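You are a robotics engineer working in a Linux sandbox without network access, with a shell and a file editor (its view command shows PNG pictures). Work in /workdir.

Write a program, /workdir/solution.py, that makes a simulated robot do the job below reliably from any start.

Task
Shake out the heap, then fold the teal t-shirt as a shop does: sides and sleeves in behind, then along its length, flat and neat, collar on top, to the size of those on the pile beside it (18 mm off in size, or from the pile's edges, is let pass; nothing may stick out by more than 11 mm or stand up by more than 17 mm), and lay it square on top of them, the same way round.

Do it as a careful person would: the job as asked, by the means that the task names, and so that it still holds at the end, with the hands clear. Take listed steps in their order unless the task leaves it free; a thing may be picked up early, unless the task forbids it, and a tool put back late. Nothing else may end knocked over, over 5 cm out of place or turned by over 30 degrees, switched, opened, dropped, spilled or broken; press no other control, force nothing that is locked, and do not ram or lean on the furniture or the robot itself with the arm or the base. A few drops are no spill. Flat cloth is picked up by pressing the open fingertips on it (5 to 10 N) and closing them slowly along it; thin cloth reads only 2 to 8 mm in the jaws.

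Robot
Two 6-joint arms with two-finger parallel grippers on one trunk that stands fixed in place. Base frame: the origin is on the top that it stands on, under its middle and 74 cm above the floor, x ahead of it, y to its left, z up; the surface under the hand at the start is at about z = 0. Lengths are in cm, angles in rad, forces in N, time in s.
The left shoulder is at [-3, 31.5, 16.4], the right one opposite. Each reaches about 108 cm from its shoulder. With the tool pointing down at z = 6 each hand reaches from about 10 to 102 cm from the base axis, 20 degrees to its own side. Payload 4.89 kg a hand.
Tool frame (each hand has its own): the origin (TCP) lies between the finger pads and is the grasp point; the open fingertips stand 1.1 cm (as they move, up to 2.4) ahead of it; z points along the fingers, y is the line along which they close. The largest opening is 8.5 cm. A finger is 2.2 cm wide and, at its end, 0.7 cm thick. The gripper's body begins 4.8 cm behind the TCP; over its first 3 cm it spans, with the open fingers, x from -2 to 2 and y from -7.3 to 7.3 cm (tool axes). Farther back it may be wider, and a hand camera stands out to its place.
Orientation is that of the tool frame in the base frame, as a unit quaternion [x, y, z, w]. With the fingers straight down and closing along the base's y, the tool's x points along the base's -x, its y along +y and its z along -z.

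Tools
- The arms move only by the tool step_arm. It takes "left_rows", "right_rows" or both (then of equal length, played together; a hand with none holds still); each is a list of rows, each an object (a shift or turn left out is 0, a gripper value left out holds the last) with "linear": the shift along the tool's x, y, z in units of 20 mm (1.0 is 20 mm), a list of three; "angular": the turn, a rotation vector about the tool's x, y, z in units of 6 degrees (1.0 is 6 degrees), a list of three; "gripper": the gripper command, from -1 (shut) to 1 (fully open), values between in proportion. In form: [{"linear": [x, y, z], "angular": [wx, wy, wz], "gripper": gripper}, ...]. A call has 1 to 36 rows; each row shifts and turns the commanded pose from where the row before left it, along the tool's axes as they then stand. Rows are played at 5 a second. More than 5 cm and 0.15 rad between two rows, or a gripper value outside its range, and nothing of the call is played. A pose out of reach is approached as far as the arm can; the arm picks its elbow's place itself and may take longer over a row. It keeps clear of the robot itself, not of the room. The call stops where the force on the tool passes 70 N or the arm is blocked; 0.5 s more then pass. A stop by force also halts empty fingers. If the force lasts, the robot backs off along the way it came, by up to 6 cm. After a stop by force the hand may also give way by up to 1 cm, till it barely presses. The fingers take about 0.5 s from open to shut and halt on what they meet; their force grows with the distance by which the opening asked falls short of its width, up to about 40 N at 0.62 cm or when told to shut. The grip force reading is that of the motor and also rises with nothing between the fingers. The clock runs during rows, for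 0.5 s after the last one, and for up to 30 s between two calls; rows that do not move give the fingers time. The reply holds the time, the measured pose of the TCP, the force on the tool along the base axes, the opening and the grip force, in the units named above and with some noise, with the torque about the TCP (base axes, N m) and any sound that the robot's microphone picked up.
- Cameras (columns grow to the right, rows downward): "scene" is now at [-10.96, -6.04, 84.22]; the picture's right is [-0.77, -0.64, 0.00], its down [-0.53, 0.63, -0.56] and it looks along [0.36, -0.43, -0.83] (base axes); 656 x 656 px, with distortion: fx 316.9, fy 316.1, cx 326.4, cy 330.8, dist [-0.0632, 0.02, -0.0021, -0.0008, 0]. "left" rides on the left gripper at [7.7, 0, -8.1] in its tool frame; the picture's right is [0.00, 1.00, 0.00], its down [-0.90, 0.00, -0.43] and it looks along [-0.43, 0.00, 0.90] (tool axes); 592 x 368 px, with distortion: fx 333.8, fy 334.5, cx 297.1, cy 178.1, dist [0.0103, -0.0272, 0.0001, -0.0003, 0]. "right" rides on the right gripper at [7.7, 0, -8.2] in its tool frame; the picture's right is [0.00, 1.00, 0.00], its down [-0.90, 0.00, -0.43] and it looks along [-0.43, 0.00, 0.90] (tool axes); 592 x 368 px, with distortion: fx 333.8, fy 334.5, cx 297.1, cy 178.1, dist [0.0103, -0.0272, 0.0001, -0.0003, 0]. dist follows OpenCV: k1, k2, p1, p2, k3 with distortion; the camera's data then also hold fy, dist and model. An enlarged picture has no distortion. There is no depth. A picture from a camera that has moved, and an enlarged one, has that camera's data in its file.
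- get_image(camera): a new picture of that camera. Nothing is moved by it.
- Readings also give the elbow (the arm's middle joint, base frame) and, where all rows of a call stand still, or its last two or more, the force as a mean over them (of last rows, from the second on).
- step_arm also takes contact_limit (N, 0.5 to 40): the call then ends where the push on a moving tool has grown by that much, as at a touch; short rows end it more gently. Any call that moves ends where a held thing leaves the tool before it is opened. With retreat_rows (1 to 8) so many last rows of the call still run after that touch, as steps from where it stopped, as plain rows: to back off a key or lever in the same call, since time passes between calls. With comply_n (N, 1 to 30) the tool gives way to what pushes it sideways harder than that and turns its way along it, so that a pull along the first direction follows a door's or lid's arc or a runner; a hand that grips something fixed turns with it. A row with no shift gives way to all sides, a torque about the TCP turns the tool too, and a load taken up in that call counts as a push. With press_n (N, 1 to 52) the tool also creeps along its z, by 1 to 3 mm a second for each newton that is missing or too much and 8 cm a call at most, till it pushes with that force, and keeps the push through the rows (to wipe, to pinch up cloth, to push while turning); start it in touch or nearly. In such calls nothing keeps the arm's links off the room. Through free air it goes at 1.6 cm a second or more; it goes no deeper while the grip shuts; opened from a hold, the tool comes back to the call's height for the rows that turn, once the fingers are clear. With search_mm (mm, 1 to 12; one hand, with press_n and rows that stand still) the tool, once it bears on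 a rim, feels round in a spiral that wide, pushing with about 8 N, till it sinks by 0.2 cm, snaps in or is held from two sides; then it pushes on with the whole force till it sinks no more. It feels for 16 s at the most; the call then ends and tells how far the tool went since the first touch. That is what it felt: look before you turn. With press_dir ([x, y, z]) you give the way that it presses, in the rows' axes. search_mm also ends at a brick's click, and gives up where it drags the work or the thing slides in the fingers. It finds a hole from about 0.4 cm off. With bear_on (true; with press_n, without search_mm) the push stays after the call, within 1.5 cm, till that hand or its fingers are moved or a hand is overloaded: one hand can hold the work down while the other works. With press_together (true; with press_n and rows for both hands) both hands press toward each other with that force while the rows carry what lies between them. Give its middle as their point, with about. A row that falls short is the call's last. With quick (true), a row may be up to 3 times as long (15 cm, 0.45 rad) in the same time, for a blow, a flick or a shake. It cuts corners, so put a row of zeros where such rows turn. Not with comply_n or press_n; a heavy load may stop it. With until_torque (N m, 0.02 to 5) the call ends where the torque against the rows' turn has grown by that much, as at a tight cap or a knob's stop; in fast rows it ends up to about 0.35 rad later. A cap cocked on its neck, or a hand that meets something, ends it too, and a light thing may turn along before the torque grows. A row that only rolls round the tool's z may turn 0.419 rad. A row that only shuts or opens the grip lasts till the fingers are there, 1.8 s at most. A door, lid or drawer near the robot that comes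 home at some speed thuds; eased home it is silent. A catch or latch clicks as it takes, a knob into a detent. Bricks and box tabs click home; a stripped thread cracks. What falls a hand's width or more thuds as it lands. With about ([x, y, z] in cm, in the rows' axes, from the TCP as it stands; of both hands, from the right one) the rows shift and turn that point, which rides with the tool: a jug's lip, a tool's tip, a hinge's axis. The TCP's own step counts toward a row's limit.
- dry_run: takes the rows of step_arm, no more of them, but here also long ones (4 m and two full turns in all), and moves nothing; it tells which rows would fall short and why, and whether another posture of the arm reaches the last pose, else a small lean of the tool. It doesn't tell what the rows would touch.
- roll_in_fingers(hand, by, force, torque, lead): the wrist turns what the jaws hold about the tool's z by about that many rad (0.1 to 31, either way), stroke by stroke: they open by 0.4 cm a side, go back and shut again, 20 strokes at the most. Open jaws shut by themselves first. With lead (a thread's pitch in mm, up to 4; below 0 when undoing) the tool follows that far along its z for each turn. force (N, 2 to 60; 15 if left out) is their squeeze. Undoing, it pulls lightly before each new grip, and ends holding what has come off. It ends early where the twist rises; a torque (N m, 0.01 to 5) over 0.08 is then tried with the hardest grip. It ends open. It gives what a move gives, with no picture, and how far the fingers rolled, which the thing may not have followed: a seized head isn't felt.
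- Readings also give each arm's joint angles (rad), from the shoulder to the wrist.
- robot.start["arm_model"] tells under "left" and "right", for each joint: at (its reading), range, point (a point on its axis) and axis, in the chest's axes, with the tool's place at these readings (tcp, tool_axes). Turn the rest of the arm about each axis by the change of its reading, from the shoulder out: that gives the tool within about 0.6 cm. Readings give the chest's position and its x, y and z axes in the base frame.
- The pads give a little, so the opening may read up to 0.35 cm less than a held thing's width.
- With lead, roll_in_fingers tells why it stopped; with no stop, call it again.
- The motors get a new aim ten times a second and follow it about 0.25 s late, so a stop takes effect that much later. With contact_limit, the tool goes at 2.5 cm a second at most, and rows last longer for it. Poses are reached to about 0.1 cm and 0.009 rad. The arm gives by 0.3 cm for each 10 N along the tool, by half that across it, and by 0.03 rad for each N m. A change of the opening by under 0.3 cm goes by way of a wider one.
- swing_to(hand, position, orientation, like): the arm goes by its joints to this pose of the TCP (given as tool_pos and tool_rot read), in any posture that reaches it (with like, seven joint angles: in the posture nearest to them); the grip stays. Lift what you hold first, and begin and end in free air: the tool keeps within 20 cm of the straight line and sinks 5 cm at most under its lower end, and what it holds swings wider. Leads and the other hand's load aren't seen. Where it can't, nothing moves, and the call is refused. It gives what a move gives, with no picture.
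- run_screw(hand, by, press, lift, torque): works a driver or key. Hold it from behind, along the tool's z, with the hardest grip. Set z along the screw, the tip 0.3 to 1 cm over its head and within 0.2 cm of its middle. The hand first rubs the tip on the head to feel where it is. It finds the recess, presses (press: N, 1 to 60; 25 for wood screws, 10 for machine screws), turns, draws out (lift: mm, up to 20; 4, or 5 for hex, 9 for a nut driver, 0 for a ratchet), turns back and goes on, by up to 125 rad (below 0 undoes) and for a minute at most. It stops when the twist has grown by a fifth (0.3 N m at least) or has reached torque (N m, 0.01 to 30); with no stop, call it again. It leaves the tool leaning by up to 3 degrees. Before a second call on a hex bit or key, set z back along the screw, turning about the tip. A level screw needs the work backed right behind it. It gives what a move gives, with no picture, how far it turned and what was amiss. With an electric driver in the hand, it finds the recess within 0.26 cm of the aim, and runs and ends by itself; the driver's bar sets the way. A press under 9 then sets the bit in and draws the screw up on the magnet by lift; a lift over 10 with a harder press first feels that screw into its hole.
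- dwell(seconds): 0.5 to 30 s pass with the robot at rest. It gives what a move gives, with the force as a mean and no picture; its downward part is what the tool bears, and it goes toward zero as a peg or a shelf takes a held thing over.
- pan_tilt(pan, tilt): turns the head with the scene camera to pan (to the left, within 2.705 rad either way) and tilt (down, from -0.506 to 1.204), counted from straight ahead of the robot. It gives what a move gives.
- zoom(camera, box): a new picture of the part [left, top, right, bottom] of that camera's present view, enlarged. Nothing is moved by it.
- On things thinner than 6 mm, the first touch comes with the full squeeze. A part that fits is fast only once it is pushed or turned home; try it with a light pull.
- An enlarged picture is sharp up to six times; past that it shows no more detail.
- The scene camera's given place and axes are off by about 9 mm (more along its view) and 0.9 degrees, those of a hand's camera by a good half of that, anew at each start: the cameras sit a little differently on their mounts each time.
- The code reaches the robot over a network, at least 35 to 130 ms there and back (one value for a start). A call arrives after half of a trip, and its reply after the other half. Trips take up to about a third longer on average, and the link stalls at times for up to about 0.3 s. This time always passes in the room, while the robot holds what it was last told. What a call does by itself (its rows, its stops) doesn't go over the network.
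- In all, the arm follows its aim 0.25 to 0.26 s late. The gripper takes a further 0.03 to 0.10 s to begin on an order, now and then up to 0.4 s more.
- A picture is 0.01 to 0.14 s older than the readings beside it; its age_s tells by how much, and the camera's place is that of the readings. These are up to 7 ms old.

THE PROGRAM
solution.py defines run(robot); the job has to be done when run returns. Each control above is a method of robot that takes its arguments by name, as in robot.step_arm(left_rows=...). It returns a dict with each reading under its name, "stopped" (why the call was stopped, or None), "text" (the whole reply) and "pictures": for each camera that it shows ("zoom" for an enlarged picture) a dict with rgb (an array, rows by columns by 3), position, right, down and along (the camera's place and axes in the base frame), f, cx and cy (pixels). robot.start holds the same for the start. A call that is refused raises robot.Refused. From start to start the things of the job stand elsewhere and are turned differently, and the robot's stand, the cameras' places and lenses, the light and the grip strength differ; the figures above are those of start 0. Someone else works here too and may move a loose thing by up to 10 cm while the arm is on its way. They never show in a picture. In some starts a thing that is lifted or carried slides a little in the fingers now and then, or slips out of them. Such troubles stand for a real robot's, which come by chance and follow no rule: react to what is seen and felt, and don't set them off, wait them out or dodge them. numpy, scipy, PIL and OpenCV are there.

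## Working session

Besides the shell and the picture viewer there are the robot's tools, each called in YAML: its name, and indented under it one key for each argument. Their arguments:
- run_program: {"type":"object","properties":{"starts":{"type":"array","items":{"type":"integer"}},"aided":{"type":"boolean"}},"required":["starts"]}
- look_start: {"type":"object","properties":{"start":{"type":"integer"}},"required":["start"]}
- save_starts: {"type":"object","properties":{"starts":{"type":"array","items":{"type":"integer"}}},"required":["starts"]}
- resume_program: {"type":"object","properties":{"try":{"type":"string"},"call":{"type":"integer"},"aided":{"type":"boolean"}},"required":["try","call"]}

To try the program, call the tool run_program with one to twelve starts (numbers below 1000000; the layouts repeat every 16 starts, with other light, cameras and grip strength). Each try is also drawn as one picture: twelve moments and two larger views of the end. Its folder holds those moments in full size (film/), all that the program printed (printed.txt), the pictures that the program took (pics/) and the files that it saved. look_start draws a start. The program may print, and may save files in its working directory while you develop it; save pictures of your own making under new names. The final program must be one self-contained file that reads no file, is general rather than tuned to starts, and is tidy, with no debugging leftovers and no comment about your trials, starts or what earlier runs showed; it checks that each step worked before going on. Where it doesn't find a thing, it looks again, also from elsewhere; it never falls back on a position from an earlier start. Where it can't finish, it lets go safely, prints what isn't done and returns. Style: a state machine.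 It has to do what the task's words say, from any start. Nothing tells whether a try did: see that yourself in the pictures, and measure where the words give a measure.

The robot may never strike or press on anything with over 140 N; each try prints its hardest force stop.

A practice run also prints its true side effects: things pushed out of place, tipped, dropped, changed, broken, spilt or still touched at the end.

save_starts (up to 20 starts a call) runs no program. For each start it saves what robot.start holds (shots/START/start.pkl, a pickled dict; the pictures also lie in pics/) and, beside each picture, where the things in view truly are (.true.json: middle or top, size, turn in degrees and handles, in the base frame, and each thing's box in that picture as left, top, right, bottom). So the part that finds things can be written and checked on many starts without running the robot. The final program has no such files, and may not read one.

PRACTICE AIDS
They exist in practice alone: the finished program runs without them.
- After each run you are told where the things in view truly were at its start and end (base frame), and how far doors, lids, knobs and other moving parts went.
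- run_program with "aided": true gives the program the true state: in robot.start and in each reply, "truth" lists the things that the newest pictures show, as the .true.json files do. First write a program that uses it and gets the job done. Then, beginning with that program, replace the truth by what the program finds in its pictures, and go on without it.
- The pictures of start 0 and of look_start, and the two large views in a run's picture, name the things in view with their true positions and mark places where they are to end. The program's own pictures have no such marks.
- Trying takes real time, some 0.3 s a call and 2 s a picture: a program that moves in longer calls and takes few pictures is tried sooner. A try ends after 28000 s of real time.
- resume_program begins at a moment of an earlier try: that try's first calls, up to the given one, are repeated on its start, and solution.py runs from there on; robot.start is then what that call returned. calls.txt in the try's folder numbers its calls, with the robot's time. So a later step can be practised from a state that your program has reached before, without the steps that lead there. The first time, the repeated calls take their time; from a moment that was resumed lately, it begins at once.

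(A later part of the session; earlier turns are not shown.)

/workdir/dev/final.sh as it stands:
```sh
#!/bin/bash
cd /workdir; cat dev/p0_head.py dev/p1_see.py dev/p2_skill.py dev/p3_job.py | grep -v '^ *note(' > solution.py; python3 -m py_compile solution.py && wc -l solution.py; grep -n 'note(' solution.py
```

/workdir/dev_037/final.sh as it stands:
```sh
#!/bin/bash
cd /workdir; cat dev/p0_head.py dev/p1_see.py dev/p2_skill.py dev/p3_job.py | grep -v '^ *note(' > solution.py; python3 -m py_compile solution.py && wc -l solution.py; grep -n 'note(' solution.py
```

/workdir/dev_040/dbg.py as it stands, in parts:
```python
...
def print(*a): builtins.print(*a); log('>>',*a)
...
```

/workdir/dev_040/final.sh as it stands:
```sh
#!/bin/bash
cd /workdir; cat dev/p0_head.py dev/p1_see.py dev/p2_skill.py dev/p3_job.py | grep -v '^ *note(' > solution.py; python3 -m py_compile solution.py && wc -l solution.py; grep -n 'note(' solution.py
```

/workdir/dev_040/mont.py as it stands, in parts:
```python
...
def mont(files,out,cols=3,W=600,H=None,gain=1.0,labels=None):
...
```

View /workdir/pics/m.png

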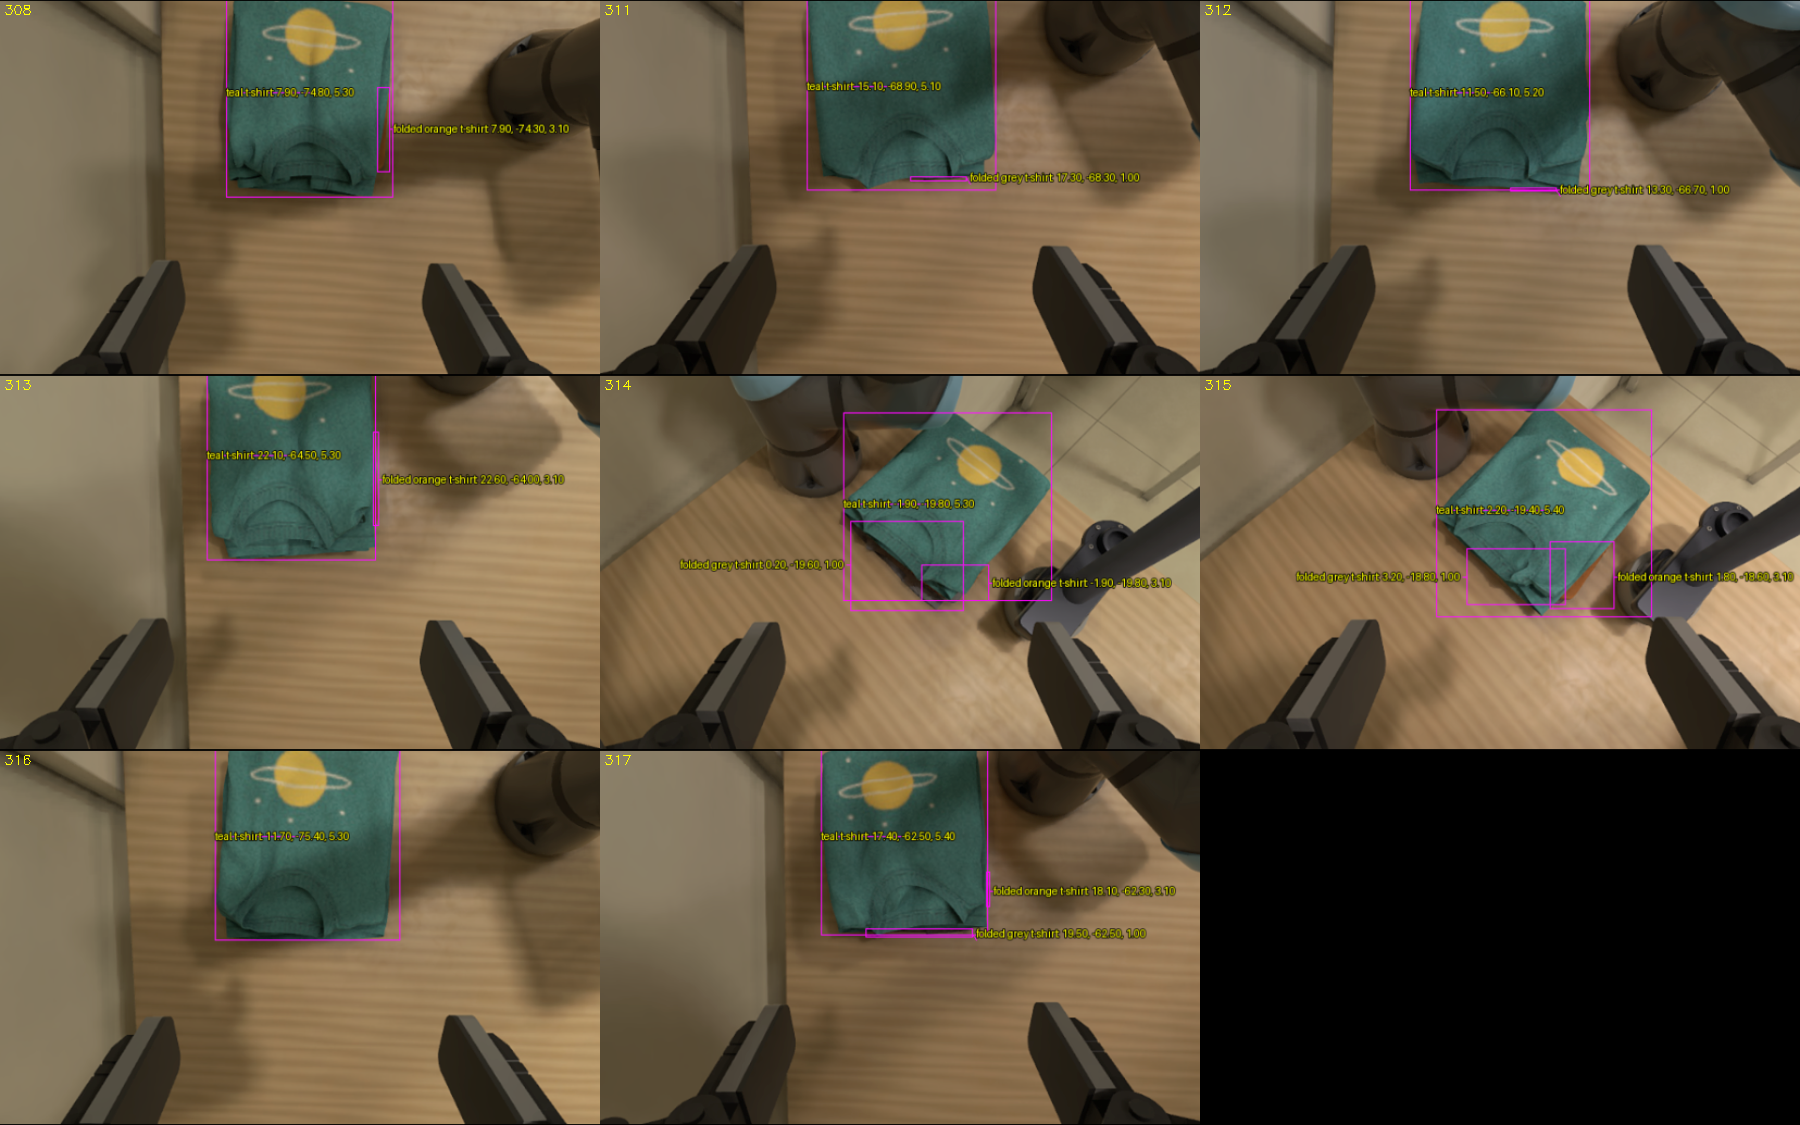

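```bash
cd /workdir && dev/final.sh && cp solution.py sol_041.py && rm -rf dev_041 && cp -r dev dev_041 && tail -5 solution.py
```

```text
1632 solution.py
```

run_program:
  starts: [318,319,320,321,322,323,325,331]
  aided: false

```text
start 318: the program ran to its end; ended at 319 s after 203 calls; force stops 0; side effects: none; picture: runs/041_start318/film.png
truly, at the start (base frame, cm): teal t-shirt middle [28.1, -35.8, 3.5]; folded orange t-shirt middle [16.3, -71.4, 3.1], turned -78.0 degrees; folded grey t-shirt middle [17.7, -71.3, 1.0], turned -80.0 degrees
truly, at the end (base frame, cm): teal t-shirt middle [17.5, -72.2, 5.2]; folded orange t-shirt middle [16.9, -72.9, 3.1], turned -86.0 degrees; folded grey t-shirt middle [18.3, -73.0, 1.0], turned -88.0 degrees
0 s: survey
  table ends at x 72.9 and y -90.8
  pile: 21.9 x 24.4 at (16.1, -71.9) heading 13, bulge 0.5
9 s: pick_up
26 s: shake_out
34 s: take_far_corner
42 s: shake_out
50 s: take_far_corner
56 s: spread
71 s: inspect
  misfit flat 3.08, folded once 0.75
76 s: shake_out
84 s: take_far_corner
90 s: spread
104 s: inspect
  misfit flat 2.55, folded once 0.11
109 s: spread
124 s: inspect
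  misfit flat 2.20, folded once 0.05
130 s: spread
148 s: inspect
  misfit flat 0.42, folded once 0.16
148 s: fold_first_side
164 s: check_first_side
  first fold 0.1 from its line, slope -0.016, bulge 0.3
164 s: fold_second_side
179 s: check_strip
  strip: 19.6 x 49.7 at (40.0, -0.1) heading -179, bulge 0.3
179 s: fold_length
194 s: check_piece
  folded shirt: 20.9 x 24.3 at (54.4, 0.2) heading 1, bulge 0.2; sticks out by 0.1
200 s: fetch_pile
  pile: 21.9 x 24.4 at (16.1, -72.1) heading 13, bulge 0.3
  pile: 21.5 x 24.5 at (43.1, -47.8) heading -2, bulge 0.3
  pile: 21.3 x 24.8 at (27.2, -0.7) heading 1, bulge 0.3
237 s: stack
252 s: check_stack
  on the pile: 21.6 x 24.7 at (28.2, 0.0) heading 3, bulge 0.1; 1.7 from the edges, stands up by 0.9
256 s: pat_down
270 s: check_stack
  on the pile: 21.7 x 24.6 at (28.2, 0.0) heading 3, bulge 0.1; 1.7 from the edges, stands up by 1.0
275 s: pat_down
288 s: check_stack
  on the pile: 21.7 x 24.6 at (28.2, -0.0) heading 3, bulge 0.1; 1.6 from the edges, stands up by 0.7
293 s: return_pile
293 s: push_aside
306 s: find_stack
  pile: 21.5 x 24.1 at (35.7, -71.0) heading 0, bulge 0.1
308 s: return_pile
308 s: push_along
316 s: find_stack
  pile: 21.7 x 24.0 at (17.7, -72.6) heading 7, bulge 0.1
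317 s: return_pile
317 s: finish
319 s: report
Done: the folded shirt lies square on the pile.

start 319: the program ran to its end; ended at 298 s after 194 calls; force stops 0; side effects: none; picture: runs/041_start319/film.png
truly, at the start (base frame, cm): teal t-shirt middle [27.3, -37.7, 3.5]; folded orange t-shirt middle [18.5, -72.3, 3.1], turned -89.0 degrees; folded grey t-shirt middle [19.4, -73.0, 1.0], turned -91.0 degrees
truly, at the end (base frame, cm): teal t-shirt middle [18.3, -72.3, 5.3]; folded orange t-shirt middle [18.8, -71.7, 3.1], turned -90.0 degrees; folded grey t-shirt middle [19.6, -72.3, 1.0], turned -91.0 degrees
0 s: survey
  table ends at x 72.2 and y -89.8
  pile: 21.6 x 24.3 at (17.9, -72.6) heading 1, bulge 0.3
8 s: pick_up
18 s: shake_out
26 s: take_far_corner
34 s: shake_out
41 s: take_far_corner
46 s: spread
62 s: inspect
  misfit flat 2.71, folded once 0.17
68 s: spread
85 s: inspect
  misfit flat 2.29, folded once 0.08
91 s: spread
109 s: inspect
  misfit flat 0.43, folded once 0.16
109 s: fold_first_side
124 s: check_first_side
  first fold 0.4 from its line, slope -0.014, bulge 0.1
124 s: fold_second_side
140 s: check_strip
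  strip: 19.3 x 49.0 at (40.5, 0.9) heading -178, bulge 0.2
140 s: fold_length
157 s: check_piece
  folded shirt: 20.5 x 23.9 at (54.1, 1.6) heading 5, bulge 0.3; sticks out by 0.3
162 s: fetch_pile
  pile: 21.6 x 24.4 at (17.9, -72.6) heading 1, bulge 0.3
  pile: 21.4 x 24.3 at (43.1, -48.3) heading 1, bulge 0.4
  pile: 21.3 x 24.5 at (27.6, -1.3) heading 5, bulge 0.3
  pile: 21.4 x 24.5 at (27.2, -1.2) heading 5, bulge 0.3
214 s: stack
230 s: check_stack
  on the pile: 20.6 x 24.4 at (27.2, -1.4) heading 5, bulge 0.2; 0.3 from the edges, stands up by 1.2
235 s: pat_down
248 s: check_stack
  on the pile: 20.6 x 24.3 at (27.2, -1.4) heading 5, bulge 0.2; 0.3 from the edges, stands up by 0.9
253 s: pat_down
268 s: check_stack
  on the pile: 20.7 x 24.3 at (27.2, -1.3) heading 5, bulge 0.2; 0.3 from the edges, stands up by 0.7
273 s: return_pile
273 s: push_aside
286 s: find_stack
  pile: 20.8 x 24.4 at (34.9, -72.5) heading -3, bulge 0.2
288 s: return_pile
288 s: push_along
296 s: find_stack
  pile: 20.7 x 24.3 at (18.5, -72.5) heading 0, bulge 0.2
297 s: return_pile
297 s: finish
298 s: report
Done: the folded shirt lies square on the pile.

start 320: the program ran to its end; ended at 276 s after 183 calls; force stops 0; side effects: none; picture: runs/041_start320/film.png
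truly, at the start (base frame, cm): teal t-shirt middle [39.0, -39.5, 3.5]; folded orange t-shirt middle [20.7, -65.1, 3.1], turned -93.0 degrees; folded grey t-shirt middle [21.6, -66.2, 1.0], turned -95.0 degrees
truly, at the end (base frame, cm): teal t-shirt middle [20.9, -65.2, 5.3]; folded orange t-shirt middle [21.2, -65.1, 3.1], turned -92.0 degrees; folded grey t-shirt middle [22.1, -65.7, 1.0], turned -93.0 degrees
0 s: survey
  table ends at x 72.6 and y -91.2
  pile: 21.5 x 24.3 at (20.5, -65.0) heading -2, bulge 0.3
8 s: pick_up
19 s: shake_out
27 s: take_far_corner
34 s: shake_out
41 s: take_far_corner
47 s: spread
62 s: inspect
  misfit flat 3.53, folded once 0.45
68 s: spread
85 s: inspect
  misfit flat 0.48, folded once 0.32
91 s: spread
109 s: inspect
  misfit flat 0.34, folded once 0.15
109 s: fold_first_side
124 s: check_first_side
  first fold -0.3 from its line, slope -0.031, bulge 0.3
124 s: fold_second_side
139 s: check_strip
  strip: 19.0 x 49.7 at (42.7, 2.2) heading -179, bulge 0.3
139 s: fold_length
155 s: check_piece
  folded shirt: 20.3 x 23.3 at (57.4, 1.7) heading 11, bulge 0.1; sticks out by 0.1
161 s: fetch_pile
  pile: 21.5 x 24.3 at (20.5, -65.0) heading -2, bulge 0.3
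  pile: 21.3 x 24.4 at (42.9, -48.2) heading -0, bulge 0.3
  pile: 21.3 x 24.4 at (31.2, -5.0) heading 11, bulge 0.3
  pile: 21.3 x 24.4 at (31.0, -4.5) heading 11, bulge 0.3
212 s: stack
227 s: check_stack
  on the pile: 20.2 x 24.9 at (31.5, -4.3) heading 13, bulge 0.1; 1.2 from the edges, stands up by 0.9
232 s: pat_down
245 s: check_stack
  on the pile: 20.2 x 24.9 at (31.6, -4.3) heading 13, bulge 0.1; 1.3 from the edges, stands up by 0.8
250 s: return_pile
250 s: push_aside
263 s: find_stack
  pile: 20.3 x 24.8 at (36.0, -64.1) heading -2, bulge 0.1
265 s: return_pile
265 s: push_along
273 s: find_stack
  pile: 20.2 x 24.4 at (21.5, -65.0) heading 0, bulge 0.1
274 s: return_pile
274 s: finish
276 s: report
Done: the folded shirt lies square on the pile.

start 321: the program ran to its end; ended at 256 s after 171 calls; force stops 0; side effects: none; picture: runs/041_start321/film.png
truly, at the start (base frame, cm): teal t-shirt middle [31.0, -33.6, 3.5]; folded orange t-shirt middle [19.2, -62.9, 3.1], turned -81.0 degrees; folded grey t-shirt middle [20.6, -62.9, 1.0], turned -84.0 degrees
truly, at the end (base frame, cm): teal t-shirt middle [19.0, -63.9, 5.2]; folded orange t-shirt middle [19.8, -63.4, 3.1], turned -86.0 degrees; folded grey t-shirt middle [21.1, -63.6, 1.0], turned -88.0 degrees
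0 s: survey
  table ends at x 67.4 and y -85.5
  pile: 21.1 x 23.5 at (19.4, -63.2) heading 9, bulge 0.3
9 s: pick_up
19 s: shake_out
26 s: take_far_corner
33 s: shake_out
40 s: take_far_corner
46 s: spread
60 s: inspect
  misfit flat 3.20, folded once 0.22
66 s: spread
82 s: change_hands
88 s: spread
107 s: inspect
  misfit flat 0.52, folded once 0.23
107 s: fold_first_side
122 s: check_first_side
  first fold -0.1 from its line, slope -0.039, bulge 0.2
122 s: fold_second_side
137 s: check_strip
  strip: 19.8 x 48.9 at (37.6, -0.2) heading -179, bulge 0.3
137 s: fold_length
152 s: check_piece
  folded shirt: 20.2 x 23.5 at (52.2, 1.1) heading 3, bulge 0.4; sticks out by 0.3
157 s: fetch_pile
  pile: 21.1 x 23.5 at (19.4, -63.2) heading 9, bulge 0.3
  pile: 20.7 x 23.6 at (43.0, -48.3) heading 1, bulge 0.3
  pile: 20.7 x 23.9 at (25.3, -1.0) heading 3, bulge 0.3
193 s: stack
208 s: check_stack
  on the pile: 21.0 x 23.6 at (25.0, -1.2) heading 1, bulge 0.3; 1.1 from the edges, stands up by 1.3
212 s: pat_down
226 s: check_stack
  on the pile: 21.1 x 23.6 at (25.0, -1.2) heading 1, bulge 0.3; 1.1 from the edges, stands up by 0.8
230 s: return_pile
230 s: push_aside
243 s: find_stack
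  pile: 21.0 x 23.5 at (35.5, -64.5) heading -5, bulge 0.3
245 s: return_pile
245 s: push_along
253 s: find_stack
  pile: 20.9 x 23.4 at (20.0, -64.2) heading 2, bulge 0.4
254 s: return_pile
254 s: finish
256 s: report
Done: the folded shirt lies square on the pile.

start 322: the program ran to its end; ended at 378 s after 253 calls; force stops 0; side effects: none; picture: runs/041_start322/film.png
truly, at the start (base frame, cm): teal t-shirt middle [36.0, -33.5, 3.5]; folded orange t-shirt middle [17.8, -66.0, 3.1], turned -76.0 degrees; folded grey t-shirt middle [19.2, -65.8, 1.0], turned -79.0 degrees
truly, at the end (base frame, cm): teal t-shirt middle [18.5, -66.3, 5.3]; folded orange t-shirt middle [18.2, -65.5, 3.1], turned -86.0 degrees; folded grey t-shirt middle [19.4, -65.7, 1.0], turned -88.0 degrees
0 s: survey
  table ends at x 72.2 and y -85.2
  pile: 21.1 x 23.7 at (17.6, -66.1) heading 13, bulge 0.3
7 s: pick_up
20 s: shake_out
29 s: take_far_corner
36 s: shake_out
44 s: take_far_corner
48 s: spread
64 s: inspect
  misfit flat 2.63, folded once 0.11
69 s: spread
89 s: inspect
  misfit flat 0.37, folded once 0.14
89 s: fold_first_side
105 s: check_first_side
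  first fold 0.3 from its line, slope 0.013, bulge 0.3
105 s: fold_second_side
120 s: check_strip
  strip: 19.0 x 50.7 at (41.3, -3.2) heading -175, bulge 0.2
120 s: fold_length
136 s: check_piece
  folded shirt: 18.7 x 23.3 at (52.4, -0.5) heading 5, bulge 0.5; sticks out by 0.2
  setback: the folded shirt is not of the pile's size
142 s: recover
147 s: inspect
147 s: pick_up
156 s: shake_out
163 s: take_far_corner
170 s: shake_out
178 s: take_far_corner
183 s: spread
198 s: inspect
  misfit flat 3.23, folded once 0.13
205 s: spread
223 s: inspect
  misfit flat 0.36, folded once 0.17
223 s: fold_first_side
238 s: check_first_side
  first fold 0.1 from its line, slope -0.014, bulge 0.3
238 s: fold_second_side
253 s: check_strip
  strip: 20.3 x 50.9 at (43.4, -0.6) heading -179, bulge 0.4
253 s: fold_length
272 s: check_piece
  folded shirt: 20.6 x 23.4 at (55.1, 1.4) heading -1, bulge 0.2; sticks out by 0.2
277 s: fetch_pile
  pile: 21.1 x 23.7 at (17.6, -66.1) heading 14, bulge 0.2
  pile: 20.8 x 23.6 at (42.6, -48.1) heading 0, bulge 0.3
  pile: 20.8 x 24.0 at (28.4, 0.7) heading -1, bulge 0.3
314 s: stack
330 s: check_stack
  on the pile: 20.8 x 23.6 at (29.0, 0.6) heading -1, bulge 0.1; 0.6 from the edges, stands up by 0.9
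334 s: pat_down
348 s: check_stack
  on the pile: 20.9 x 23.6 at (29.0, 0.6) heading -1, bulge 0.1; 0.5 from the edges, stands up by 0.7
352 s: return_pile
352 s: push_aside
366 s: find_stack
  pile: 20.7 x 23.5 at (35.9, -66.0) heading -4, bulge 0.1
367 s: return_pile
367 s: push_along
376 s: find_stack
  pile: 20.6 x 23.5 at (18.9, -65.9) heading 3, bulge 0.1
377 s: return_pile
377 s: finish
378 s: report
Done: the folded shirt lies square on the pile.

start 323: the program ran to its end; ended at 281 s after 186 calls; force stops 0; side effects: none; picture: runs/041_start323/film.png
truly, at the start (base frame, cm): teal t-shirt middle [33.9, -27.8, 3.5]; folded orange t-shirt middle [23.4, -63.7, 3.1], turned -96.0 degrees; folded grey t-shirt middle [24.3, -65.1, 1.0], turned -98.0 degrees
truly, at the end (base frame, cm): teal t-shirt middle [22.6, -64.1, 5.3]; folded orange t-shirt middle [23.2, -64.0, 3.1], turned -93.0 degrees; folded grey t-shirt middle [24.2, -64.8, 1.0], turned -93.0 degrees
0 s: survey
  table ends at x 72.1 and y -80.2
  pile: 21.6 x 24.5 at (22.6, -63.9) heading -4, bulge 0.2
7 s: pick_up
18 s: shake_out
26 s: take_far_corner
33 s: shake_out
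40 s: take_far_corner
45 s: spread
60 s: inspect
  misfit flat 1.45, folded once 0.13
66 s: spread
81 s: inspect
  misfit flat 1.92, folded once 0.08
87 s: spread
106 s: change_hands
111 s: spread
128 s: inspect
  misfit flat 0.33, folded once 0.16
128 s: fold_first_side
144 s: check_first_side
  first fold 0.2 from its line, slope -0.004, bulge 0.1
144 s: fold_second_side
159 s: check_strip
  strip: 19.2 x 49.4 at (39.4, 2.2) heading -179, bulge 0.2
159 s: fold_length
177 s: check_piece
  folded shirt: 19.3 x 24.3 at (54.7, 0.9) heading 2, bulge 0.7; sticks out by 0.5
182 s: fetch_pile
  pile: 21.6 x 24.4 at (22.6, -63.8) heading -4, bulge 0.3
  pile: 21.4 x 24.4 at (43.0, -48.2) heading -1, bulge 0.3
  pile: 21.3 x 24.4 at (27.7, -1.0) heading 2, bulge 0.4
218 s: stack
233 s: check_stack
  on the pile: 20.0 x 24.1 at (27.4, -0.8) heading 2, bulge 0.2; 0.4 from the edges, stands up by 1.1
238 s: pat_down
251 s: check_stack
  on the pile: 20.0 x 24.1 at (27.4, -0.8) heading 2, bulge 0.2; 0.3 from the edges, stands up by 0.7
256 s: return_pile
256 s: push_aside
269 s: find_stack
  pile: 20.0 x 24.2 at (34.9, -64.0) heading -3, bulge 0.2
271 s: return_pile
271 s: push_along
279 s: find_stack
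  pile: 20.0 x 24.2 at (22.6, -64.3) heading -2, bulge 0.2
280 s: return_pile
280 s: finish
281 s: report
Done: the folded shirt lies square on the pile.

start 325: the program ran to its end; ended at 304 s after 194 calls; force stops 0; side effects: none; picture: runs/041_start325/film.png
truly, at the start (base frame, cm): teal t-shirt middle [32.1, -26.9, 3.5]
truly, at the end (base frame, cm): teal t-shirt middle [19.5, -62.9, 5.3]; folded orange t-shirt middle [19.9, -62.3, 3.1], turned -87.0 degrees; folded grey t-shirt middle [21.1, -62.6, 1.0], turned -88.0 degrees
0 s: survey
  table ends at x 67.5 and y -80.5
  pile: 21.0 x 23.5 at (19.5, -59.9) heading 5, bulge 0.3
8 s: pick_up
18 s: shake_out
26 s: take_far_corner
33 s: shake_out
40 s: take_far_corner
45 s: spread
60 s: inspect
  misfit flat 3.41, folded once 0.15
65 s: spread
84 s: inspect
  misfit flat 1.12, folded once 0.45
90 s: spread
108 s: change_hands
113 s: spread
131 s: inspect
  misfit flat 0.62, folded once 0.24
131 s: fold_first_side
146 s: check_first_side
  first fold 0.5 from its line, slope -0.020, bulge 0.5
146 s: fold_second_side
161 s: check_strip
  strip: 20.0 x 49.2 at (40.4, 2.8) heading -180, bulge 0.3
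161 s: fold_length
177 s: check_piece
  folded shirt: 20.4 x 23.4 at (54.1, 1.6) heading 2, bulge 0.2; sticks out by 0.2
182 s: fetch_pile
  pile: 21.0 x 23.4 at (19.5, -60.0) heading 6, bulge 0.3
  pile: 20.7 x 23.6 at (43.1, -48.1) heading 0, bulge 0.2
  pile: 20.7 x 23.7 at (27.4, -0.4) heading 3, bulge 0.3
218 s: stack
233 s: check_stack
  on the pile: 20.9 x 23.7 at (27.5, -0.6) heading 3, bulge 0.2; 0.5 from the edges, stands up by 1.0
238 s: pat_down
253 s: check_stack
  on the pile: 20.9 x 23.7 at (27.5, -0.6) heading 3, bulge 0.2; 0.6 from the edges, stands up by 0.9
258 s: pat_down
271 s: check_stack
  on the pile: 20.9 x 23.7 at (27.5, -0.6) heading 3, bulge 0.2; 0.6 from the edges, stands up by 0.8
276 s: return_pile
276 s: push_aside
290 s: find_stack
  pile: 20.8 x 23.6 at (36.0, -62.4) heading -2, bulge 0.2
292 s: return_pile
292 s: push_along
300 s: find_stack
  pile: 20.8 x 23.6 at (20.3, -62.8) heading 3, bulge 0.2
301 s: return_pile
301 s: finish
304 s: report
Done: the folded shirt lies square on the pile.

start 331: the program ran to its end; ended at 652 s after 416 calls; force stops 0; side effects: none; picture: runs/041_start331/film.png
truly, at the start (base frame, cm): teal t-shirt middle [26.0, -0.3, 3.5]
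truly, at the end (base frame, cm): teal t-shirt middle [28.4, 3.1, 0.8]
0 s: survey
  table ends at x 63.1 and y -51.2
  pile: 21.2 x 24.2 at (1.3, -21.1) heading 13, bulge 0.3
8 s: clear_table
  pile: 21.0 x 23.8 at (41.1, -37.2) heading 0, bulge 0.4
23 s: pick_up
34 s: shake_out
41 s: take_far_corner
49 s: shake_out
  setback: stopped in row 11 (right hand): the held thing left the tool; the commanded pose is now the measured one
57 s: recover
62 s: inspect
62 s: pick_up
71 s: shake_out
79 s: take_far_corner
87 s: shake_out
95 s: take_far_corner
100 s: spread
116 s: inspect
  misfit flat 2.52, folded once 0.47
122 s: spread
139 s: change_hands
  setback: the left hand holds nothing
144 s: recover
152 s: inspect
  misfit flat 3.50, folded once 1.00
158 s: shake_out
167 s: take_far_corner
172 s: spread
188 s: inspect
  misfit flat 3.06, folded once 0.51
194 s: spread
212 s: inspect
  misfit flat 3.44, folded once 0.70
218 s: shake_out
226 s: take_far_corner
231 s: spread
249 s: inspect
  misfit flat 1.69, folded once 0.10
256 s: spread
275 s: inspect
  misfit flat 0.67, folded once 0.32
275 s: smooth_shoulders
290 s: inspect
  misfit flat 0.42, folded once 0.21
290 s: smooth_shoulders
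304 s: inspect
  misfit flat 0.43, folded once 0.20
309 s: spread
  setback: the left hand holds nothing
315 s: recover
324 s: inspect
324 s: pick_up
336 s: shake_out
344 s: take_far_corner
351 s: shake_out
358 s: take_far_corner
364 s: spread
379 s: inspect
  misfit flat 3.93, folded once 0.72
385 s: shake_out
393 s: take_far_corner
398 s: spread
415 s: inspect
  misfit flat 3.00, folded once 0.38
421 s: spread
438 s: change_hands
443 s: spread
462 s: inspect
  misfit flat 0.68, folded once 0.37
468 s: spread
486 s: change_hands
491 s: spread
508 s: inspect
  misfit flat 0.77, folded once 0.35
514 s: spread
531 s: inspect
  misfit flat 0.91, folded once 0.45
539 s: spread
557 s: inspect
  misfit flat 1.12, folded once 0.47
564 s: spread
582 s: change_hands
587 s: spread
606 s: inspect
  misfit flat 1.21, folded once 0.57
606 s: smooth_shoulders
622 s: inspect
  misfit flat 0.89, folded once 0.47
628 s: give_up
  pile: 21.0 x 23.7 at (40.4, -38.1) heading -3, bulge 0.4
652 s: report
Not done: the shirt is not folded and on the pile.
```

```bash
cd /workdir && cat dev/final.sh && cat dev/mont.py && grep -n "LATEST_" solution.py && cmp solution.py sol_041.py; ls runs | grep 041
```

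```text
#!/bin/bash
cd /workdir; cat dev/p0_head.py dev/p1_see.py dev/p2_skill.py dev/p3_job.py | grep -v '^ *note(' > solution.py; python3 -m py_compile solution.py && wc -l solution.py; grep -n 'note(' solution.py
import sys, cv2, numpy as np, os
def mont(files,out,cols=3,W=600,H=None,gain=1.0,labels=None):
    ims=[]
    for k,f in enumerate(files):
        im=cv2.imread(f) if isinstance(f,str) else f
        if im is None: continue
        s=W/im.shape[1]
        if H: s=min(s,H/im.shape[0])
        im=cv2.resize(im,None,fx=s,fy=s,interpolation=cv2.INTER_AREA if s<1 else cv2.INTER_CUBIC)
        if gain!=1: im=np.clip(255*(im/255.)**(1/gain),0,255).astype(np.uint8)
        lab=labels[k] if labels else (os.path.basename(f)[:-4] if isinstance(f,str) else str(k))
        cv2.putText(im,lab,(4,14),0,0.45,(0,255,255),1); ims.append(im)
    rows=[]
    for r in range(0,len(ims),cols):
        g=ims[r:r+cols]; h=max(i.shape[0] for i in g)
        row=np.zeros((h,W*min(cols,len(ims)),3),np.uint8)
        for k,i in enumerate(g): row[:i.shape[0],k*W:k*W+i.shape[1]]=i[:,:W]
        rows.append(row)
    cv2.imwrite(out,np.vstack(rows))
if __name__=='__main__':
    cols,W,gain=int(sys.argv[1]),int(sys.argv[2]),float(sys.argv[3])
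    mont(sys.argv[4:],'/workdir/pics/m.png',cols,W,gain=gain)
957:LATEST_SPREADING_S = 620
983:            too_late = now > LATEST_SPREADING_S and state in (self.pick_up, self.spread)
041_start318
041_start319
041_start320
041_start321
041_start322
041_start323
041_start325
041_start331cmp: sol_041.py: No such file or directory
```

```bash
cd /workdir && ls; ls dev | head -80; sed -n 945,1130p solution.py
```

```text
__pycache__
dev
dev_019
dev_020
dev_021
dev_023
dev_030
dev_031
dev_032
dev_037
dev_040
pics
runs
shots
sol_040.py
solution.py
start0
arm.py
build.sh
dbg.py
e1.py
e10.py
e11.py
e12.py
e13.py
e14.py
e15.py
e16.py
e17.py
e18.py
e2.py
e3.py
e4.py
e5.py
e6.py
e7.py
e8.py
e9.py
final.sh
fold.py
lib0.py
lib1.py
m6.py
m7.py
m8.py
m9.py
mock.py
mont.py
ms.sh
ov.py
overs.py
p0_head.py
p1_see.py
p2_skill.py
p3_job.py
seq.py
shape.py
sub.py
t1.py
t10.py
t11.py
t12.py
t13.py
t15.py
t16.py
t17.py
t18.py
t19.py
t2.py
t20.py
t21.py
t22.py
t23.py
t24.py
t25.py
t3.py
t4.py
t5.py
t6.py
t8.py
t9.py
tools.py
topview.py
unfold.py
vis_old.py
ROOM = Plan((-25, -100), (70, 100), 0.5)
OVERVIEW = (130, 150, 530, 480)
HANG_VIEW = (130, 20, 530, 420)
PILE_RIM = 0.4
BASE_RADIUS, MAST_RADIUS = 7.5, 5.0
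FINGER_ROOM = 3.3
PASSING = 28.2
SPANS = {"hem": 31.4, "cuff": 51.3, "side": 35.3}
MOST_IN_A_ROW = {"hem": 2, "cuff": 1, "side": 2}
MOST_VISITS = {"survey": 4, "pick_up": 16, "shake_out": 36, "take_far_corner": 36, "spread": 45, "inspect": 90,
               "smooth_shoulders": 24, "check_piece": 24, "stack": 6, "check_stack": 20, "push_aside": 3, "push_along": 3,
               "recover": 25}
LATEST_SPREADING_S = 620


class Job:
    """Each state is a method that does one step, checks it and returns the next state."""

    def __init__(self, robot):
        self.worker = Worker(robot)
        self.random = np.random.default_rng(1)
        self.visits = Counter()
        self.resume = self.survey
        self.home = self.pile = self.pile_hand = None
        self.pile_moved = self.stacked = False
        self.holder, self.by_corner, self.span = None, False, None
        self.hangs = []
        self.shirt = self.centre = self.axis = self.piece = None
        self.rehangs = self.smoothings = self.tucks = self.pats = 0
        self.fault = self.tab = self.hump = None
        self.retried = []

    def run(self):
        state = self.survey
        while state:
            name = state.__name__
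            self.visits[name] += 1
            now = self.worker.reading["time_s"]
            too_late = now > LATEST_SPREADING_S and state in (self.pick_up, self.spread)
            if too_late or self.visits[name] > MOST_VISITS.get(name, 12):
                state = self.give_up
            print("%.0f s: %s" % (now, state.__name__))
            try:
                state = state()
            except (Setback, self.worker.robot.Refused) as setback:
                print("  setback:", setback)
                state = self.recover

    # ---- looking

    def overview(self, z=0.5):
        shirt = see_shirt(self.worker.picture("scene", OVERVIEW), TABLE, z)
        if shirt is None:
            raise Setback("the shirt is not in front of the robot")
        return shirt

    def side_view(self, hand):
        self.worker.fast({hand: pose((43, SIDE[hand] * 26), 42, 90 * SIDE[hand], (0, -18 * SIDE[hand]))}).go()
        return self.worker.picture(hand)

    def views(self):
        """Pictures of the whole table, taken one at a time for as long as more are asked for."""
        yield self.worker.picture("scene")
        for hand in reversed(HANDS):
            yield self.side_view(hand)
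        for pan in (-0.9, 0.9):
            self.worker.call("pan_tilt", pan=pan, tilt=1.0)
            picture = self.worker.picture("scene")
            self.worker.call("pan_tilt", pan=0.0, tilt=1.1)
            yield picture

    def find(self, what, see, z):
        for picture in self.views():
            patch = see(picture, ROOM, z)
            if patch:
                return patch.centre
        raise Setback("the %s is nowhere to be seen" % what)

    def inward(self, hand, xy):
        """The way to lean over a place: ahead, or also inward where it lies close inside the arm's base."""
        away = xy - self.worker.base[hand]
        return -45 * SIDE[hand] if away[1] * SIDE[hand] < -12 and away[0] < 14 else 0

    def close_look(self, what, see, hand, xy, z):
        for _ in range(4):
            room = min(82, self.worker.side_wall[hand] - 17)
            place = np.clip(xy, (-4, -room), (self.worker.wall - 16, room))
            picture = self.worker.picture_from_above(hand, place, self.inward(hand, place), 20)
            patch = see(picture, Plan.around(xy, 30, 0.15), z)
            if patch is None:
                xy = self.find(what, see, z)
            elif np.linalg.norm(patch.centre - xy) > 2.5:
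                xy = patch.centre
            else:
                return patch
        raise Setback("no clear view of the " + what)

    def look_at_pile(self, xy):
        z = PILE_HEIGHT - 1
        pile = Box.fit(self.close_look("pile", see_pile, self.pile_hand, xy, z), X).grown(PILE_RIM)
        print("  pile:", pile)
        if self.pile_moved and abs(pile.width - self.home.width) + abs(pile.length - self.home.length) > 4:
            raise Setback("the pile is partly covered")
        self.pile = pile
        if not self.pile_moved:
            self.home = pile

    def measure(self, see, xy, z):
        """A rectangle as the mean of two opposite views, in which the camera's own errors cancel."""
        other = OTHER[self.pile_hand]
        self.worker.fast({other: ASIDE[other]})
        pictures = [self.worker.picture_from_above(self.pile_hand, xy, yaw, 13, 36) for yaw in (-90, 90)]
        patches = [see(picture, Plan.around(xy, 22, 0.12), z) for picture in pictures]
        if None in patches:
            raise Setback("what was to be measured is not there")
        return Box.mean([Box.fit(patch, X) for patch in patches]), pictures, patches

    # ---- where the pile goes

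    def lane(self):
        """The y along which the pile slides to and from its home, clear of the arm's base."""
        base = self.worker.base[self.pile_hand][1]
        offset = self.home.centre[1] - base
        room = abs(offset) - self.pile.width / 2
        return self.home.centre[1] + np.sign(offset) * max(np.clip(12 - room, 0, 2.3), 10.2 - room)

    def lane_end(self):
        return min(38.0, self.worker.wall - 27)

    def in_lane(self, xy):
        return xy[0] < self.lane_end() - 6 and abs(xy[1] - self.lane()) < 8

    def free_span(self):
        """The stretch of y in front of the robot that the pile leaves free."""
        span = [-34.0, 34.0]
        if self.pile_moved:
            side = SIDE[self.pile_hand]
            span[side > 0] = side * min(34.0, (side * self.pile.corners()[:, 1]).min())
        return span

    def pile_in_the_way(self):
        return (SIDE[self.pile_hand] * self.pile.corners()[:, 1]).min() < 25

    def in_front(self, xy):
        return abs(xy[1]) < 12

    def gate(self):
        """Places by which the pile gets between the arm's base and the corner of the folded shirt."""
        piece, pile, hand = self.piece, self.pile, self.pile_hand
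        out = SIDE[hand] * left_of(piece.axis)
        touching = piece.centre + (out * (piece.width + pile.width) - piece.axis * (piece.length + pile.length)) / 2
        room = np.linalg.norm(pile.moved(touching, piece.axis).corners() - self.worker.base[hand], axis=1).min() - BASE_RADIUS
        middle = touching + (out - piece.axis) * np.clip(0.4 * room, 1.0, 2.5)
        return [(xy, heading(piece.axis)) for xy in (middle + 10 * piece.axis + 1.5 * out, middle)]

    def slide_pile(self, goal, axis=X):
        hand, pile = self.pile_hand, self.pile
        mouth = np.array([self.lane_end() - 2, self.lane()])
        path = []
        if self.in_lane(pile.centre):
            swing = np.sign(mouth[1] - self.worker.base[hand][1]) * 0.35 * pile.length * abs(pile.axis[1])
            path += [(np.array([pile.centre[0] + 7, mouth[1] + swing]), 0.7 * heading(pile.axis)), (mouth, 0.0)]
        if self.in_front(goal) != self.in_front(pile.centre):
            path += self.gate()[::1 if self.in_front(goal) else -1]
        if self.in_lane(goal):
            path += [(mouth, 0.0), (np.array([goal[0] + 6, mouth[1]]), 0.0)]
        self.pile_moved = True
        self.worker.drag(hand, pile, path + [(goal, heading(axis))], toward(self.inward(hand, self.home.centre)))
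        self.pile = pile.moved(goal, axis)

    def set_pile_aside(self):
        """Slides the pile to where it is clear both of the arm's base and of the space that the folding needs."""
        side = SIDE[self.pile_hand]
        room = self.worker.side_wall[self.pile_hand] - self.pile.width / 2 - 2.6
        self.slide_pile(np.array([self.lane_end() + 5, side * min(np.clip(side * self.lane(), 42, 48), room)]))
        self.look_at_pile(self.pile.centre)

    # ---- states: getting ready

    def survey(self):
        worker = self.worker
        worker.call("pan_tilt", pan=0.0, tilt=1.1)
        worker.park()
        worker.wall = 45 + np.mean([table_end(worker.picture(h), np.array([45, SIDE[h] * 20]), X, 35) for h in HANDS])
        xy = self.find("pile", see_pile, PILE_HEIGHT)
        self.pile_hand = "left" if xy[1] > 0 else "right"
```

```bash
cd /workdir && python3 -c "
import sys; sys.path.insert(0,'dev')
import cv2, mont
S=[318,319,320,321,322,323,325,331]
ims=[cv2.imread(f'runs/041_start{s}/film.png')[600:,640:] for s in S]
print([i.shape for i in ims])
mont.mont(ims,'pics/m.png',3,640,labels=[str(s) for s in S])
"; for s in 318 319 320 321 322 323 325 331; do echo == $s; tail -n 6 runs/041_start$s/printed.txt; tail -n 1 runs/041_start$s/calls.txt; done
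```

```text
[(400, 640, 3), (400, 640, 3), (400, 640, 3), (400, 640, 3), (400, 640, 3), (400, 640, 3), (400, 640, 3), (400, 640, 3)]
== 318
316 s: find_stack
  pile: 21.7 x 24.0 at (17.7, -72.6) heading 7, bulge 0.1
317 s: return_pile
317 s: finish
319 s: report
Done: the folded shirt lies square on the pile.
203 318.6 s step_arm
== 319
296 s: find_stack
  pile: 20.7 x 24.3 at (18.5, -72.5) heading 0, bulge 0.2
297 s: return_pile
297 s: finish
298 s: report
Done: the folded shirt lies square on the pile.
194 298.4 s step_arm
== 320
273 s: find_stack
  pile: 20.2 x 24.4 at (21.5, -65.0) heading 0, bulge 0.1
274 s: return_pile
274 s: finish
276 s: report
Done: the folded shirt lies square on the pile.
183 275.6 s step_arm
== 321
253 s: find_stack
  pile: 20.9 x 23.4 at (20.0, -64.2) heading 2, bulge 0.4
254 s: return_pile
254 s: finish
256 s: report
Done: the folded shirt lies square on the pile.
171 255.7 s step_arm
== 322
376 s: find_stack
  pile: 20.6 x 23.5 at (18.9, -65.9) heading 3, bulge 0.1
377 s: return_pile
377 s: finish
378 s: report
Done: the folded shirt lies square on the pile.
253 378.3 s step_arm
== 323
279 s: find_stack
  pile: 20.0 x 24.2 at (22.6, -64.3) heading -2, bulge 0.2
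280 s: return_pile
280 s: finish
281 s: report
Done: the folded shirt lies square on the pile.
186 281.0 s step_arm
== 325
300 s: find_stack
  pile: 20.8 x 23.6 at (20.3, -62.8) heading 3, bulge 0.2
301 s: return_pile
301 s: finish
304 s: report
Done: the folded shirt lies square on the pile.
194 303.6 s step_arm
== 331
622 s: inspect
  misfit flat 0.89, folded once 0.47
628 s: give_up
  pile: 21.0 x 23.7 at (40.4, -38.1) heading -3, bulge 0.4
652 s: report
Not done: the shirt is not folded and on the pile.
416 651.6 s step_arm
```

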